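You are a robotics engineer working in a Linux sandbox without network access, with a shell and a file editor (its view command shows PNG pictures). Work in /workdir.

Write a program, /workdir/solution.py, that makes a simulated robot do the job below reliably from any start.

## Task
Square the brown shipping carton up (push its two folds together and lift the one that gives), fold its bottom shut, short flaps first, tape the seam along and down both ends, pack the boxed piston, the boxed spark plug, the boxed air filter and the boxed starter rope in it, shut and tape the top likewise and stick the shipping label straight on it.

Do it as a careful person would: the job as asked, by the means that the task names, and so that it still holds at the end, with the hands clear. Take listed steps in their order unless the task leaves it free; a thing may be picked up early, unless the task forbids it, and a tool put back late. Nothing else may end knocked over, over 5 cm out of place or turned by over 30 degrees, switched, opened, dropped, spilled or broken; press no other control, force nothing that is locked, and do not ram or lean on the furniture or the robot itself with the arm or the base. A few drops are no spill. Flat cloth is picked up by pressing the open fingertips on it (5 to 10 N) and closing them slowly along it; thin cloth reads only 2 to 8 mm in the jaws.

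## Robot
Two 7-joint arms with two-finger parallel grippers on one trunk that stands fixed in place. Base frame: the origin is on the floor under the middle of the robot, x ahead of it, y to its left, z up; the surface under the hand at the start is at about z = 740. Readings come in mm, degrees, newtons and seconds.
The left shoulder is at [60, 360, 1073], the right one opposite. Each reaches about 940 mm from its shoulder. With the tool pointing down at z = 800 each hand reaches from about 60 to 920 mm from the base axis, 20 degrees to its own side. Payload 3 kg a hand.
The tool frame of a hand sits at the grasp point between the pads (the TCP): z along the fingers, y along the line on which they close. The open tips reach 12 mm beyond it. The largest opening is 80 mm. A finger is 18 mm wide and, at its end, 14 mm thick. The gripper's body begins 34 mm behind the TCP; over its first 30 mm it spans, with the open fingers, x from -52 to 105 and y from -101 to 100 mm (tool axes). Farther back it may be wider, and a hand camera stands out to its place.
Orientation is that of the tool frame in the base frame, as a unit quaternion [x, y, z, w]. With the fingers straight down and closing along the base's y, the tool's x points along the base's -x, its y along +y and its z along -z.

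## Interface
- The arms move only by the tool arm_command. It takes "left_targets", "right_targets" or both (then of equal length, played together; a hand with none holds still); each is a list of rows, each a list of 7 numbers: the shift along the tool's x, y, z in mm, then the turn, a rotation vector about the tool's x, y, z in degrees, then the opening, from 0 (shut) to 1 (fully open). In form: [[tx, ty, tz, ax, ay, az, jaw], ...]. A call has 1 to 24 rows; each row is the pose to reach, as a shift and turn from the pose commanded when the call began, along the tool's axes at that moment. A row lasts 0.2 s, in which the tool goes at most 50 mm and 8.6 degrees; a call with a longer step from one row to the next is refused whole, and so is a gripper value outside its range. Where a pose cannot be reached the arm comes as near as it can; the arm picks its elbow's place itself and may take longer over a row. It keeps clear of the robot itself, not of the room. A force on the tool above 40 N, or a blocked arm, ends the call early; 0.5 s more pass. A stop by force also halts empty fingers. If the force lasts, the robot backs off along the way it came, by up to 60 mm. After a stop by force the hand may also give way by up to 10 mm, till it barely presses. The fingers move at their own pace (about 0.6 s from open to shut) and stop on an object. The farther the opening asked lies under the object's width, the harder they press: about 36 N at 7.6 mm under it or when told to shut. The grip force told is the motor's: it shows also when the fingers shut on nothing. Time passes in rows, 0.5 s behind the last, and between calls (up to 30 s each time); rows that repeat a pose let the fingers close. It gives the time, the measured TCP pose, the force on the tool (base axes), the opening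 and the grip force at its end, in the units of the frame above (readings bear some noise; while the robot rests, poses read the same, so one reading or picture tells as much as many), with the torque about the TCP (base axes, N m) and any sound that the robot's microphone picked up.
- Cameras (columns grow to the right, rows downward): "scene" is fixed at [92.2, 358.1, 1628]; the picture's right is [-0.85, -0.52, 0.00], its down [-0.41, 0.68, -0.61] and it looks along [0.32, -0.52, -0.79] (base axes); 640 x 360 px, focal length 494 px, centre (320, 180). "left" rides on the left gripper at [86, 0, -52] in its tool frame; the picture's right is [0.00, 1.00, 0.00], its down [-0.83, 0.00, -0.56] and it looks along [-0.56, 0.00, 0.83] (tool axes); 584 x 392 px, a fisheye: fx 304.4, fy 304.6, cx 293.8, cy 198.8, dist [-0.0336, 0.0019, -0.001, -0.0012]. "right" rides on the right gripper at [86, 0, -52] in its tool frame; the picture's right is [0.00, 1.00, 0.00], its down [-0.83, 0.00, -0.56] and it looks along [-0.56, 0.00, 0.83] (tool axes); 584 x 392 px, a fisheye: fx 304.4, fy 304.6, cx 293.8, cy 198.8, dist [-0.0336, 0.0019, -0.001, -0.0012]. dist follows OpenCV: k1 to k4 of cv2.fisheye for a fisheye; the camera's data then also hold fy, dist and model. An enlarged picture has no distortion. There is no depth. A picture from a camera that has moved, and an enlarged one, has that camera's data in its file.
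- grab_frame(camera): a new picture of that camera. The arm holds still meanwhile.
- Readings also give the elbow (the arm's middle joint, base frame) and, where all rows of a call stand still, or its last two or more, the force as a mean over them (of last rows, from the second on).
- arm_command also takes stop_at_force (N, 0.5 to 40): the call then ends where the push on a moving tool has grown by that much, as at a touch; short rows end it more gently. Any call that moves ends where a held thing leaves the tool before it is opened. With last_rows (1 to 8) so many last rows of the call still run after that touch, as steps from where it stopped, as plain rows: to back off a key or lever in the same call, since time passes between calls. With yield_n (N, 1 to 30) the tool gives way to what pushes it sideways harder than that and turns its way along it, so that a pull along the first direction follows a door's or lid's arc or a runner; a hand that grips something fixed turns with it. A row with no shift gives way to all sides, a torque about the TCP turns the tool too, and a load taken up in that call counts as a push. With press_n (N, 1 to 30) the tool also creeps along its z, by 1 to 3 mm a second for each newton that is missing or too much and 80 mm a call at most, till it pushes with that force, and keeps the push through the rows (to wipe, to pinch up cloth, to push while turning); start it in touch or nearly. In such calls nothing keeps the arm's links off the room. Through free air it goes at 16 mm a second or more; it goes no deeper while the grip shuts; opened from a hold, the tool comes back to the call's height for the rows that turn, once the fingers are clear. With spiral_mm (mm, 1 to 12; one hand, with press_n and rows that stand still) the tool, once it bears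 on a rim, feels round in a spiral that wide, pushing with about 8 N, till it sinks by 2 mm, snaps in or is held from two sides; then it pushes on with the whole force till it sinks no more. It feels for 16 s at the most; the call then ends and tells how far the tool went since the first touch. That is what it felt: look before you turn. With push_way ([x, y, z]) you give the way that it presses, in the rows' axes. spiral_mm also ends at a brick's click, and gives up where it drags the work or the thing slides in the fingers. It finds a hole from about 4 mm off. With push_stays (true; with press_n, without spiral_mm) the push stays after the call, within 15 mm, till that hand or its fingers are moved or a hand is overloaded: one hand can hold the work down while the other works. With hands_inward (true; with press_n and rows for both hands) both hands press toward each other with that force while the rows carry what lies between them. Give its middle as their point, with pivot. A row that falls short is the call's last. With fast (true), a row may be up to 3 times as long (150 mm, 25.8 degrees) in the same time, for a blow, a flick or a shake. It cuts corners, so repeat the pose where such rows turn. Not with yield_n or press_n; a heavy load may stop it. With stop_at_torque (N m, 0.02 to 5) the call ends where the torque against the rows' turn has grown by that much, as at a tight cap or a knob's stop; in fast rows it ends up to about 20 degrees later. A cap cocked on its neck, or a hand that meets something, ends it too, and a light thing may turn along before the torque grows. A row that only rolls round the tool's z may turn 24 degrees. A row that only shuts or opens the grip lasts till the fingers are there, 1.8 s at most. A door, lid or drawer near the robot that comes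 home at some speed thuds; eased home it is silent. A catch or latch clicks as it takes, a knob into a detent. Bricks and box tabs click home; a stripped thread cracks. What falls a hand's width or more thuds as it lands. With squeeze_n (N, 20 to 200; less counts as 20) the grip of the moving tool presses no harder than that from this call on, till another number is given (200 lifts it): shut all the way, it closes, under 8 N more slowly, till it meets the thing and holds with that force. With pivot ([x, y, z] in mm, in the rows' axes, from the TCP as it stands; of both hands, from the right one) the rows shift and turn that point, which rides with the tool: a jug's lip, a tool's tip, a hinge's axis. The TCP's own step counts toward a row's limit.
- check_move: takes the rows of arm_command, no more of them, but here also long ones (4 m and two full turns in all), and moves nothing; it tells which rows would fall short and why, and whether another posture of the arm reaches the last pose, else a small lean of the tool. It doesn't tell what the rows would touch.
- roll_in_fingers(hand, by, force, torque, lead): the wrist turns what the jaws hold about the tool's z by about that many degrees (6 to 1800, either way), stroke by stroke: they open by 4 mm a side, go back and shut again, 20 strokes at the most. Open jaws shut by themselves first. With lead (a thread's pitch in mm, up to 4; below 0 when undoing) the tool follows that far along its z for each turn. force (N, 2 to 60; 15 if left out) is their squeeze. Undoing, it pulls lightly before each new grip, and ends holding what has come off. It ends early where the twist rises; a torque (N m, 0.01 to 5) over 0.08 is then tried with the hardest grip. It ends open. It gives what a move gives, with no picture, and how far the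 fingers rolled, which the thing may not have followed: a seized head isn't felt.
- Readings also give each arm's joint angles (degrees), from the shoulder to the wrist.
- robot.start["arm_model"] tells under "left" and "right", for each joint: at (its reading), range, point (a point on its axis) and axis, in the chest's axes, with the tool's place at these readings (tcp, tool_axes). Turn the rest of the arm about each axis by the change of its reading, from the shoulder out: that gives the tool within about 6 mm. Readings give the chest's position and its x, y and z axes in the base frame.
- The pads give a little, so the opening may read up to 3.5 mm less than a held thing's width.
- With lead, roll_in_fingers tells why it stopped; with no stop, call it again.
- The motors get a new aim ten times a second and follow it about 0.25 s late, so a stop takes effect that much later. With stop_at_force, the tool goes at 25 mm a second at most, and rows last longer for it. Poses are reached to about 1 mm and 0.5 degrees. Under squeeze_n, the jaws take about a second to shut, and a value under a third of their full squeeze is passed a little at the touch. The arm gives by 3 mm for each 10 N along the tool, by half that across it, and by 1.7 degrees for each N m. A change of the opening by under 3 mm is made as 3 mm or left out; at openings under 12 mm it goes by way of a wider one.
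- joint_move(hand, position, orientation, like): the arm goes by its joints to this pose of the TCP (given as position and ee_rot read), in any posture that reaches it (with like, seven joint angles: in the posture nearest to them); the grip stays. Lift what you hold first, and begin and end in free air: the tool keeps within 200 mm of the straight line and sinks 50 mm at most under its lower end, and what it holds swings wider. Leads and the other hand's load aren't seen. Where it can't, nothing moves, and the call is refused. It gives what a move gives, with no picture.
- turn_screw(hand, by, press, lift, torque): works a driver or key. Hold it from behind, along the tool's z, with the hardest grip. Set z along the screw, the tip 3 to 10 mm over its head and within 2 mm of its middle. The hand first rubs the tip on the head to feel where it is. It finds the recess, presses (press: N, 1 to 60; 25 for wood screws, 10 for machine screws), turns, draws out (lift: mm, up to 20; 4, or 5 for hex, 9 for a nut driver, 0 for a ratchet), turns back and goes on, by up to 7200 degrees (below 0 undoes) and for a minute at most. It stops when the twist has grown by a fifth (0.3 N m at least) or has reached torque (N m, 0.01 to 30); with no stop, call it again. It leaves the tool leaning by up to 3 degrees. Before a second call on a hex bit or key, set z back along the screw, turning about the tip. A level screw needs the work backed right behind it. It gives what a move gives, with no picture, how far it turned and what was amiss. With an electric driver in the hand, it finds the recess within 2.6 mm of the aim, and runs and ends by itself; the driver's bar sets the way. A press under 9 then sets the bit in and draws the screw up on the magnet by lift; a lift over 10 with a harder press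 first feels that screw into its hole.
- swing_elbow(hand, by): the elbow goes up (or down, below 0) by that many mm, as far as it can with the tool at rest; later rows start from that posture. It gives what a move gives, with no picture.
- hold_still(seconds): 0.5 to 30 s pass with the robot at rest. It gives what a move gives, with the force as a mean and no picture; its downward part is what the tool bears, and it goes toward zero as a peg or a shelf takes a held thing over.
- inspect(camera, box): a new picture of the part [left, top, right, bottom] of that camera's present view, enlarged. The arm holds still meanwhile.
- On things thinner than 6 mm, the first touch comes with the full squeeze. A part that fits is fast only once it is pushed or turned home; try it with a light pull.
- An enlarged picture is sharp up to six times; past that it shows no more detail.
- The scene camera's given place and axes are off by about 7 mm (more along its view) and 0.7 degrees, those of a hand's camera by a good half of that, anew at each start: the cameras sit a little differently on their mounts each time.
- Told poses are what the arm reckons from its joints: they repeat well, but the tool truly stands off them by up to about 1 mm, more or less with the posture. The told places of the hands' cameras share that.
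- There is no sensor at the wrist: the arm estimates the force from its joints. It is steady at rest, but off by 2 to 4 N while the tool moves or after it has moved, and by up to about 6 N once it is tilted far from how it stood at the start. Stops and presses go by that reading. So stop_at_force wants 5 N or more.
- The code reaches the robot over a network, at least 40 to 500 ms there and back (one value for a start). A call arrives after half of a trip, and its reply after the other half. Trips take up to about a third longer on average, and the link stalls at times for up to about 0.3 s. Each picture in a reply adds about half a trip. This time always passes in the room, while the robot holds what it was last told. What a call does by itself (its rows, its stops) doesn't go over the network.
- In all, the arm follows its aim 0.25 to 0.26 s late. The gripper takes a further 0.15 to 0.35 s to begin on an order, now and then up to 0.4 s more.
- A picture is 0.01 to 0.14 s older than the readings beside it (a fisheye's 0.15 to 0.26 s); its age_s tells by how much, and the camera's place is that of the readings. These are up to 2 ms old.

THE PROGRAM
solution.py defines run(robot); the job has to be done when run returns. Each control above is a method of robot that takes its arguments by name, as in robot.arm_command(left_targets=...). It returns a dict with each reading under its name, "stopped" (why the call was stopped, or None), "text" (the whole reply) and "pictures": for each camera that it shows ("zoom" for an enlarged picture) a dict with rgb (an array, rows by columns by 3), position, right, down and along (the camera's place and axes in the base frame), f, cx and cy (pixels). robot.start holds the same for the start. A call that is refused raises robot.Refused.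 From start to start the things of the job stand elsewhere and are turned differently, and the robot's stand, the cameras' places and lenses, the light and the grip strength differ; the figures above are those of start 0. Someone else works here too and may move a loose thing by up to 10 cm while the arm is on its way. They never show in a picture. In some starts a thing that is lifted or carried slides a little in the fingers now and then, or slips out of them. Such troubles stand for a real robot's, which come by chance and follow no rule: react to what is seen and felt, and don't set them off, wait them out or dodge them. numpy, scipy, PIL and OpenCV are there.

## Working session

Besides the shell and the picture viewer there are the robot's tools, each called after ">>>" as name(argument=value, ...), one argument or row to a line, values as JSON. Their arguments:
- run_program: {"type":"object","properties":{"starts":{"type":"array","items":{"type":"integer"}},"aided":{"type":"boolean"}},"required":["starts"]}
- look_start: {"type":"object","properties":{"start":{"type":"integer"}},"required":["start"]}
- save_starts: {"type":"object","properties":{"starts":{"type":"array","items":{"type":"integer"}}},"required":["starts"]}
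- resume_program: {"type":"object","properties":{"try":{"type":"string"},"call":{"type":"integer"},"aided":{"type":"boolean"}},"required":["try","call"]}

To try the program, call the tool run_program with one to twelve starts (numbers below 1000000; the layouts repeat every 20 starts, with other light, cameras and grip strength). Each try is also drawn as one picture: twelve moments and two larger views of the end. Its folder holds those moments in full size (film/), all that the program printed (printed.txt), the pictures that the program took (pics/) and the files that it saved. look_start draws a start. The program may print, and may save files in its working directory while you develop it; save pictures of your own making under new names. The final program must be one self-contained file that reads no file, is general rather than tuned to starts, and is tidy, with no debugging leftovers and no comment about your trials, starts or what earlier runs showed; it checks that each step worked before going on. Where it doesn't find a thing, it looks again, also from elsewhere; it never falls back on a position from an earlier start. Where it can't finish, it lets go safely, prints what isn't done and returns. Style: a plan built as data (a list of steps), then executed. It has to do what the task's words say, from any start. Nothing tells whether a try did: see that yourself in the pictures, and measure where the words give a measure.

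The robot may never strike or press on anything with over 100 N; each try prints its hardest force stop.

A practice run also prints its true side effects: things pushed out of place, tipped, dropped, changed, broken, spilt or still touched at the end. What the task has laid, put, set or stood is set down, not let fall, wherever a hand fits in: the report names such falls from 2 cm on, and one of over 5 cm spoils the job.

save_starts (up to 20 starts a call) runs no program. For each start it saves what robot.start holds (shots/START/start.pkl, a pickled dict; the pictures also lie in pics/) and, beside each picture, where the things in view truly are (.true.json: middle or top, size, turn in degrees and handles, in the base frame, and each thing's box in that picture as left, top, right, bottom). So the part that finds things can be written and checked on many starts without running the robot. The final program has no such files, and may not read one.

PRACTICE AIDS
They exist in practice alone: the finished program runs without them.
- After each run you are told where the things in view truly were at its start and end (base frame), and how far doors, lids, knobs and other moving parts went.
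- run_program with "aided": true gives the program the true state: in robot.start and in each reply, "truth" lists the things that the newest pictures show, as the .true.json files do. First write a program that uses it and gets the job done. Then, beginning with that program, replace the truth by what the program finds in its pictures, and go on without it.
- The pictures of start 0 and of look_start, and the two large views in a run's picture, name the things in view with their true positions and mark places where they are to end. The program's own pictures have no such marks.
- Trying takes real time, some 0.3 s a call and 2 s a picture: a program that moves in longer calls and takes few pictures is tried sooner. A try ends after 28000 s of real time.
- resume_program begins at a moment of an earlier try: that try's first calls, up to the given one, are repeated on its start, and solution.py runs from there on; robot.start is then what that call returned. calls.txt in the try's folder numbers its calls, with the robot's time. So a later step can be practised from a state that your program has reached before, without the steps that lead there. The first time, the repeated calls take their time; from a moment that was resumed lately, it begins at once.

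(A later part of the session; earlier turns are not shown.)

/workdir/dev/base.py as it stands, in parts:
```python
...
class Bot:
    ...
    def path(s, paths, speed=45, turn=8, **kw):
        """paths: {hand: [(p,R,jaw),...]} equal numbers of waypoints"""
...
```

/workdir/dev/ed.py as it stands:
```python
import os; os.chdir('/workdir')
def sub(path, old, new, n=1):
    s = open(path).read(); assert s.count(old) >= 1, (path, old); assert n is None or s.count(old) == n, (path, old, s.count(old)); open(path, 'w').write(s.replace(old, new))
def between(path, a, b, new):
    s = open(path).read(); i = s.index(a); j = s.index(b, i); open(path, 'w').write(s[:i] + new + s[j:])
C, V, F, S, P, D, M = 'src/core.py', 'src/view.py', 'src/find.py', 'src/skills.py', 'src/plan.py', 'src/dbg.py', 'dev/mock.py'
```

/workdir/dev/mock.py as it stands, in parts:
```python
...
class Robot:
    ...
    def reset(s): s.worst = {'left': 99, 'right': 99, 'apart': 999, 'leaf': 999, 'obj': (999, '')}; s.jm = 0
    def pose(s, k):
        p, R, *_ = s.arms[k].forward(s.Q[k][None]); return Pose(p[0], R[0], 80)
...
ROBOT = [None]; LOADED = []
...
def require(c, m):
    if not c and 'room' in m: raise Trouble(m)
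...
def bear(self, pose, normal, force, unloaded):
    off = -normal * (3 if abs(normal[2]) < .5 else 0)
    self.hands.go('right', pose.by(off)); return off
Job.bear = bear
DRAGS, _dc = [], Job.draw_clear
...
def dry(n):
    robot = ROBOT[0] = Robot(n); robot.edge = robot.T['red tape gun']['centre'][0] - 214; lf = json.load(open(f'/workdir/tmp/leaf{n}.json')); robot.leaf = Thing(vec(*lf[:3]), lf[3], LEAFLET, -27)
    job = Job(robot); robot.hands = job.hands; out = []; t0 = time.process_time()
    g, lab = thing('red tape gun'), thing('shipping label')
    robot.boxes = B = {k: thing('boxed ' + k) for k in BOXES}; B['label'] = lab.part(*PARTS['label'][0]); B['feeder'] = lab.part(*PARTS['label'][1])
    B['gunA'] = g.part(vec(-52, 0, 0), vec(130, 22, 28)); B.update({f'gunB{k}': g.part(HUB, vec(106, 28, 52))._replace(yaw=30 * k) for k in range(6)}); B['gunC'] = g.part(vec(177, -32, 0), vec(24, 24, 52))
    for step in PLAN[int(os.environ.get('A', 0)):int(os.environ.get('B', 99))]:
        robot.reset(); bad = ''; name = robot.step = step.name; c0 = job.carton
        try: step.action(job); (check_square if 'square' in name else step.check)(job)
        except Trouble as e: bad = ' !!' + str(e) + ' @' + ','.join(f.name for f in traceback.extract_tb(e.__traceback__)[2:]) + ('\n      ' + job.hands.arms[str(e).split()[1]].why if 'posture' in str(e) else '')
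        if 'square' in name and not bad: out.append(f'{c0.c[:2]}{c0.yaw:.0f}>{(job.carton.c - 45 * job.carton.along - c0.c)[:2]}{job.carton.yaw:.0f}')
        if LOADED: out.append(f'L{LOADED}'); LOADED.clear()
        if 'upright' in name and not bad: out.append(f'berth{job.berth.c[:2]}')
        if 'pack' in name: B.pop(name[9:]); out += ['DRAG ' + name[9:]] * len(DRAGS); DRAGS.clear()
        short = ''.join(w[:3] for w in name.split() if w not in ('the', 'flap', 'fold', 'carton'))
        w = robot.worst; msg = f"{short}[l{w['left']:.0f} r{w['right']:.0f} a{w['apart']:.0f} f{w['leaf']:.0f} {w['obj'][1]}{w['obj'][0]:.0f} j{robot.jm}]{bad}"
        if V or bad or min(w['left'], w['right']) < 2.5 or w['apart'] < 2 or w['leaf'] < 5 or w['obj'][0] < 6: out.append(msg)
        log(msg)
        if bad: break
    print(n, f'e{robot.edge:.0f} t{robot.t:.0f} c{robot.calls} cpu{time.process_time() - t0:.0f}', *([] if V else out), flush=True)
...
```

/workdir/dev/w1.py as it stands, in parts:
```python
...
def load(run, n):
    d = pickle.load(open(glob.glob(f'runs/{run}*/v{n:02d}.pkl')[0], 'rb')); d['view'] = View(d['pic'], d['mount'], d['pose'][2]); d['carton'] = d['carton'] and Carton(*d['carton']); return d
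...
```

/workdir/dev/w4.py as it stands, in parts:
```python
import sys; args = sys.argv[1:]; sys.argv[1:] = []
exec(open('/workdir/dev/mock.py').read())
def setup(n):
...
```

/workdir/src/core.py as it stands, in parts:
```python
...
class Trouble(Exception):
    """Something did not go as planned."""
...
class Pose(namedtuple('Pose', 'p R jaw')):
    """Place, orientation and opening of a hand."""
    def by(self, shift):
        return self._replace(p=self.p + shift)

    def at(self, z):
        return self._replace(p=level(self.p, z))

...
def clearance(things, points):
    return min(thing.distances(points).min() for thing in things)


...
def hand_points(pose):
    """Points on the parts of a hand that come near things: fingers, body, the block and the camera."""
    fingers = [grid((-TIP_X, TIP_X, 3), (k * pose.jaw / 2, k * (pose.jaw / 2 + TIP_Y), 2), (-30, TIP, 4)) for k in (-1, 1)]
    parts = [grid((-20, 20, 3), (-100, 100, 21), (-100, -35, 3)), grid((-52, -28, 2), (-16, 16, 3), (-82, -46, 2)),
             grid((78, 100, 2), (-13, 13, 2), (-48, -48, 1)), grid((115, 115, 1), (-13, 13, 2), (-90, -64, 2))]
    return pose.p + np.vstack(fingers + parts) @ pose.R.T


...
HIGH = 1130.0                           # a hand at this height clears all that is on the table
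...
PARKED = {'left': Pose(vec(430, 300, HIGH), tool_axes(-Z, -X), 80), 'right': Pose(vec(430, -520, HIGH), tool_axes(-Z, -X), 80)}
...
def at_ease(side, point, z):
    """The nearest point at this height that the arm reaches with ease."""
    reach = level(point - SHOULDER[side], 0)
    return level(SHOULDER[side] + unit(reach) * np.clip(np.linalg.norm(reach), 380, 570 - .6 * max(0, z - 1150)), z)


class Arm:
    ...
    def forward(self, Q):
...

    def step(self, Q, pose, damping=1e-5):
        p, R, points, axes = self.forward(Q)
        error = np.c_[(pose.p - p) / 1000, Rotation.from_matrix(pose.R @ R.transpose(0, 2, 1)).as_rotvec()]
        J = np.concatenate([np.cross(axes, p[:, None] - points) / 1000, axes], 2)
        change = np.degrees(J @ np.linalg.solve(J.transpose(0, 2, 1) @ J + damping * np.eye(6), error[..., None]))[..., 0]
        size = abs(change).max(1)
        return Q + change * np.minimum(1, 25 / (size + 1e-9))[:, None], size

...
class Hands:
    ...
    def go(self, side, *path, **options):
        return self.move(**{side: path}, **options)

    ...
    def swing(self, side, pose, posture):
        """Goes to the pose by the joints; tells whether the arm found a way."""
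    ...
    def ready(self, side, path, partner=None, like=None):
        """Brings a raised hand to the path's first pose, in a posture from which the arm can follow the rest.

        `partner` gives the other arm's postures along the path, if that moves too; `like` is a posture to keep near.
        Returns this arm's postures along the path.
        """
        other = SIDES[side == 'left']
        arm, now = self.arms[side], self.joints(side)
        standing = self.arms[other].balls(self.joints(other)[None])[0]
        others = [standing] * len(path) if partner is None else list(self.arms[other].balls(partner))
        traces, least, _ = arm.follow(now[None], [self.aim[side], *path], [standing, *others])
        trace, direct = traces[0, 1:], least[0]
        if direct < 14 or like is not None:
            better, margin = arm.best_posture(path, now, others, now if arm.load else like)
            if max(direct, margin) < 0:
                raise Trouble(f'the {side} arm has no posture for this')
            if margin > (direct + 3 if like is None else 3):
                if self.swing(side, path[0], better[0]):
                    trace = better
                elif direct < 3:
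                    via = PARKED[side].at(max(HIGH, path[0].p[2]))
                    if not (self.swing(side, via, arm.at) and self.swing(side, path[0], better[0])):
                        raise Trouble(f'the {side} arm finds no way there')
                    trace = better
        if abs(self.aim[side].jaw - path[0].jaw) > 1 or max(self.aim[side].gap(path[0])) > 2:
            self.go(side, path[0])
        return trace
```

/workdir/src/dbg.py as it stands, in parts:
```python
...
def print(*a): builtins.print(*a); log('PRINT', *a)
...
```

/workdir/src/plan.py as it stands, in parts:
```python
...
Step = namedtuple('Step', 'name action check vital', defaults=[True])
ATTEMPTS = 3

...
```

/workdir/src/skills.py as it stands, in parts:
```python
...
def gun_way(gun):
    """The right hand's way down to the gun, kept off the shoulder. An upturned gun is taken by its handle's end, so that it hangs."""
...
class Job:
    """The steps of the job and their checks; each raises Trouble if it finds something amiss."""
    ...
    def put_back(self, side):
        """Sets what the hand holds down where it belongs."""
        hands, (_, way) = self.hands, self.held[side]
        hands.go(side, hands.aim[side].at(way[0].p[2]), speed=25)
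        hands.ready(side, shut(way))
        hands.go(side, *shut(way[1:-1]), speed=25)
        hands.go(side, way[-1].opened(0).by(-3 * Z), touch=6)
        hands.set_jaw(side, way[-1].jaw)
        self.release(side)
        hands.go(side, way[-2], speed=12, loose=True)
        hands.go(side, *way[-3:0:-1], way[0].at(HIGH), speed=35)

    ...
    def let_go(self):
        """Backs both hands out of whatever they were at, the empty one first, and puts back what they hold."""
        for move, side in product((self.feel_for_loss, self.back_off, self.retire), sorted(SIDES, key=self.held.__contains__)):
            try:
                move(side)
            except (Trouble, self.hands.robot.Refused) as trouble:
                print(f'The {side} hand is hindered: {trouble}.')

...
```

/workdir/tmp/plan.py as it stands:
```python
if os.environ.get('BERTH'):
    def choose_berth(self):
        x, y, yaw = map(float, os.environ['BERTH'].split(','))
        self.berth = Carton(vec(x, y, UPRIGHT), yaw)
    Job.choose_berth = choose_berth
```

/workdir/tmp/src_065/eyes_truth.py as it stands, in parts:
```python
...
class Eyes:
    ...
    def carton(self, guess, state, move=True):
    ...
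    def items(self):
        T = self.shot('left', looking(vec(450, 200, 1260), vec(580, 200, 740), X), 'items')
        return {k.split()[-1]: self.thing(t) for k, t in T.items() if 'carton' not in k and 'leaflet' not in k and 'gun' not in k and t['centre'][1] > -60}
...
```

```bash
cd /workdir; python - <<'E'
exec(open('/workdir/dev/ed.py').read())
between(C, "                elif direct < 3:", "        if abs(self.aim[side].jaw - path[0].jaw)", '''                elif direct < 3:
                    halfway = (now + better[0]) / 2
                    detours = [(via.at(max(HIGH, path[0].p[2], via.p[2])), posture)
                               for via, posture in ((PARKED[side], arm.at), (arm.pose(halfway), halfway))]
                    require(any(self.swing(side, *detour) and self.swing(side, path[0], better[0]) for detour in detours),
                            f'the {side} arm finds no way there')
                    trace = better
''')
sub(C, "    def step(self, Q, pose, damping=1e-5):", '''    def pose(self, posture):
        p, R, *_ = self.forward(posture[None])
        return Pose(p[0], R[0], 0)

    def step(self, Q, pose, damping=1e-5):''')
sub(P, "ATTEMPTS = 3", "ATTEMPTS = 4")
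M='/workdir/dev/mock.py'
sub(M, "    self.hands.go('right', pose.by(off)); return off\n", "    self.hands.go('right', pose.by(off)); BEARS.append(1)\n    if len(BEARS) == int(os.environ.get('INJ', 0)):\n        self.hands.robot.reset(); self.let_go(); w = self.hands.robot.worst; print('   let go', self.held.keys(), {k: np.round(v) if k != 'obj' else v for k, v in w.items()}); raise Trouble('injected')\n    return off\nBEARS = []\n")
sub(M, "    robot = ROBOT[0] = Robot(n);", "    BEARS.clear(); robot = ROBOT[0] = Robot(n);")
E
export OMP_NUM_THREADS=1; (INJ=1 B=8 python3 dev/mock.py 2 3 12 7 14 > tmp/m1 2>&1 & INJ=3 B=8 python3 dev/mock.py 2 3 12 7 14 > tmp/m2 2>&1; wait); cut -c1-200 tmp/m1 tmp/m2 | sed 's/np.float64//g' | grep -v '^[0-9]'
```

```text
   let go dict_keys([]) {'left': (19.0), 'right': (13.0), 'apart': (6.0), 'leaf': (124.0), 'obj': ((233.52918161455378), 'r:feeder')}
The right hand is hindered: out of reach.
   let go dict_keys(['right']) {'left': (18.0), 'right': (22.0), 'apart': (26.0), 'leaf': (162.0), 'obj': ((291.17548144053126), 'r:feeder')}
The right hand is hindered: out of reach.
   let go dict_keys(['right']) {'left': (24.0), 'right': (33.0), 'apart': (23.0), 'leaf': (190.0), 'obj': ((243.1345075619267), 'r:feeder')}
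The right hand is hindered: out of reach.
   let go dict_keys(['right']) {'left': (23.0), 'right': (26.0), 'apart': (20.0), 'leaf': (234.0), 'obj': ((270.34840329883116), 'r:feeder')}
The right hand is hindered: out of reach.
   let go dict_keys(['right']) {'left': (21.0), 'right': (33.0), 'apart': (23.0), 'leaf': (202.0), 'obj': ((262.7368592997978), 'l:starter rope')}
   let go dict_keys([]) {'left': (18.0), 'right': (12.0), 'apart': (62.0), 'leaf': (124.0), 'obj': ((211.4796427336705), 'l:piston')}
   let go dict_keys([]) {'left': (15.0), 'right': (18.0), 'apart': (62.0), 'leaf': (198.0), 'obj': ((261.3432451081462), 'l:starter rope')}
   let go dict_keys([]) {'left': (13.0), 'right': (22.0), 'apart': (62.0), 'leaf': (129.0), 'obj': ((233.08420464970786), 'l:starter rope')}
   let go dict_keys([]) {'left': (12.0), 'right': (19.0), 'apart': (62.0), 'leaf': (148.0), 'obj': ((307.48057084322755), 'l:air filter')}
   let go dict_keys([]) {'left': (14.0), 'right': (22.0), 'apart': (62.0), 'leaf': (37.0), 'obj': ((235.21373135294309), 'l:starter rope')}
```

```bash
cd /workdir; python - <<'E'
exec(open('/workdir/dev/ed.py').read())
sub(S, '''        hands.go(side, hands.aim[side].at(way[0].p[2]), speed=25)
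''', '''        pose, top = hands.aim[side], way[0].p[2]
        hands.go(side, pose.at(min(pose.p[2] + 100, top)), pose._replace(p=at_ease(side, pose.p, top)), speed=25)
''')
E
export OMP_NUM_THREADS=1; (INJ=1 B=8 python3 dev/mock.py 2 3 12 7 14 > tmp/m1 2>&1 & INJ=5 python3 dev/mock.py 2 3 14 > tmp/m2 2>&1; wait); cut -c1-200 tmp/m1 tmp/m2 | sed 's/np.float64//g' | grep -v '^[0-9]'
```

```text
   let go dict_keys([]) {'left': (19.0), 'right': (13.0), 'apart': (6.0), 'leaf': (124.0), 'obj': ((233.52918161455378), 'r:feeder')}
   let go dict_keys([]) {'left': (18.0), 'right': (19.0), 'apart': (26.0), 'leaf': (162.0), 'obj': ((291.17548144053126), 'r:feeder')}
   let go dict_keys([]) {'left': (24.0), 'right': (19.0), 'apart': (23.0), 'leaf': (129.0), 'obj': ((243.1345075619267), 'r:feeder')}
The right hand is hindered: out of reach.
   let go dict_keys(['right']) {'left': (23.0), 'right': (20.0), 'apart': (20.0), 'leaf': (234.0), 'obj': ((270.34840329883116), 'r:feeder')}
   let go dict_keys([]) {'left': (21.0), 'right': (19.0), 'apart': (23.0), 'leaf': (37.0), 'obj': ((262.7368592997978), 'l:starter rope')}
   let go dict_keys([]) {'left': (12.0), 'right': (11.0), 'apart': (-0.0), 'leaf': (75.0), 'obj': ((170.55736621558995), 'r:feeder')}
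   let go dict_keys([]) {'left': (16.0), 'right': (16.0), 'apart': (2.0), 'leaf': (107.0), 'obj': ((222.37769936766816), 'r:feeder')}
   let go dict_keys([]) {'left': (19.0), 'right': (16.0), 'apart': (3.0), 'leaf': (37.0), 'obj': ((194.12541834943815), 'r:feeder')}
```

```bash
cd /workdir; dev/mall 230
```

```text
0 e280 t960 c390 cpu52 [ 421. -218.]271>[30. 30.]271 L[82] berth[ 475. -200.] L[82]
1 e280 t968 c394 cpu51 [ 385. -178.]280>[60.  0.]272 squup[l2 r8 a46 f197 l:starter rope20 j3] L[82] berth[ 475. -200.] L[82]
2 e230 t957 c388 cpu55 [ 413. -197.]279>[60.  0.]272 L[87, 64] berth[ 452. -200.] L[88]
3 e330 t979 c400 cpu55 [ 517. -138.]278>[-75. -15.]260 L[77] berth[ 498. -200.] DRAG air filter L[77]
4 e380 t958 c388 cpu41 [ 579. -206.]263>[-45.  15.]254 L[83] berth[ 515. -190.] L[83]
5 e280 t960 c391 cpu37 [ 390. -152.]270>[60.  0.]272 squup[l4 r5 a46 f136 l:piston4 j3] L[74] berth[ 475. -200.] L[74]
6 e330 t965 c391 cpu30 [ 561. -156.]350>[0. 0.]266 squup[l17 r9 a26 f2 l:feeder14 j2] L[83] berth[ 498. -200.] L[83]
7 e430 t950 c385 cpu43 [ 630. -130.]270>[-15.   0.]270 L[79] berth[ 532. -180.] L[77]
8 e280 t955 c389 cpu45 [ 471. -199.]262>[-15.   0.]272 L[82] berth[ 475. -200.] L[82]
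9 e380 t961 c391 cpu46 [ 561. -173.]241>[0. 0.]254 L[83] berth[ 515. -190.] L[83]
10 e330 t933 c381 cpu50 [ 476. -167.]258>[0. 0.]258 L[83] berth[ 498. -200.] L[83]
11 e330 t259 c104 cpu18 [568. -65.]287>[-15. -15.]272 tapbot[l32 r67 a329 f394 l:label344 j0] !!there is no room to take the tape gun @take_gun,require
12 e380 t981 c398 cpu52 [ 565. -184.]297>[0. 0.]278 L[83] berth[ 515. -190.] DRAG spark plug pacspaplu[l17 r36 a127 f244 l:starter rope1 j3] L[83]
13 e380 t949 c386 cpu53 [ 580. -180.]270>[0. 0.]270 L[83] berth[ 515. -190.] DRAG spark plug pacspaplu[l19 r36 a127 f207 l:label1 j1] L[83]
14 e380 t957 c388 cpu50 [ 663. -184.]266>[-45.   0.]266 L[83] berth[ 515. -190.] L[83]
15 e380 t960 c390 cpu41 [ 539. -165.]257>[45. 45.]257 L[77] berth[ 515. -190.] L[77]
16 e280 t967 c394 cpu41 [ 422. -222.]265>[75. 30.]272 L[82] berth[ 475. -200.] L[82]
17 e380 t960 c392 cpu34 [ 494. -177.]276>[0. 0.]260 L[83] berth[ 515. -190.] L[83]
18 e380 t966 c391 cpu48 [ 565. -215.]282>[-45. -45.]254 L[83] berth[ 515. -190.] L[83]
19 e380 t978 c397 cpu47 [ 600. -174.]253>[-15. -15.]272 L[83] berth[ 515. -190.] DRAG starter rope pacstarop[l10 r36 a145 f203 l:label5 j3] L[83]
```

```bash
cd /workdir; cat > tmp/plan.py <<'E'
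_tg = Job.take_gun
def take_gun(self, gun, route):
    print('berth', self.berth.c, self.berth.yaw, 'gun', gun.c, gun.yaw, [round(clearance([t], hand_points(p))) for t in (self.carton.box, self.things['leaflet']) for p in gun_way(gun)]); raise Trouble('x')
Job.take_gun = take_gun
E
python3 dev/mock.py 11 8 | cut -c1-200; rm tmp/plan.py; python - <<'E'
import json
d=json.load(open('/workdir/dev/extra.json'))
import glob
for s in range(20):
    T={}
    for f in glob.glob(f'/workdir/shots/{s}/pics/*.true.json'):
        x=json.load(open(f)); x=x['things'] if isinstance(x,dict) else x
        for t in x: T[t['name']]=t
    T.update(d.get(str(s),{})); print(s,T['red tape gun']['centre'][:2],end='; ')
E
```

```text
berth [ 483. -185.  792.] 241.0 gun [ 508. -424.  769.] 2.0 [332, 3, -6, -6, -6, 507, 331, 304, 288, 273]
11 e330 t259 c104 cpu17 [568. -65.]287>[-15. -15.]272 tapbot[l32 r67 a329 f394 l:label344 j0] !!x @take_gun
berth [ 475. -200.  792.] 245.5 gun [ 458. -524.  769.] 2.0 [360, 89, 88, 88, 88, 480, 311, 289, 276, 261]
8 e280 t262 c106 cpu16 [ 471. -199.]262>[-15.   0.]272 tapbot[l32 r58 a341 f371 l:piston340 j0] !!x @take_gun
0 [494.0, -506.0]; 1 [494.0, -506.0]; 2 [444.0, -506.0]; 3 [544.0, -456.0]; 4 [594.0, -506.0]; 5 [494.0, -456.0]; 6 [544.0, -506.0]; 7 [644.0, -456.0]; 8 [494.0, -506.0]; 9 [594.0, -506.0]; 10 [544.0, -506.0]; 11 [544.0, -406.0]; 12 [594.0, -506.0]; 13 [594.0, -506.0]; 14 [594.0, -506.0]; 15 [594.0, -456.0]; 16 [494.0, -506.0]; 17 [594.0, -506.0]; 18 [594.0, -506.0]; 19 [594.0, -506.0]; 
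```

```bash
cd /workdir; ls; wc -l src/*.py
```

```text
__pycache__
dev
pics
runs
shots
solution.py
src
src_old1
start0
tmp
  409 src/core.py
  119 src/dbg.py
   45 src/eyes_truth.py
  164 src/find.py
   56 src/plan.py
  716 src/skills.py
  300 src/view.py
 1809 total
```

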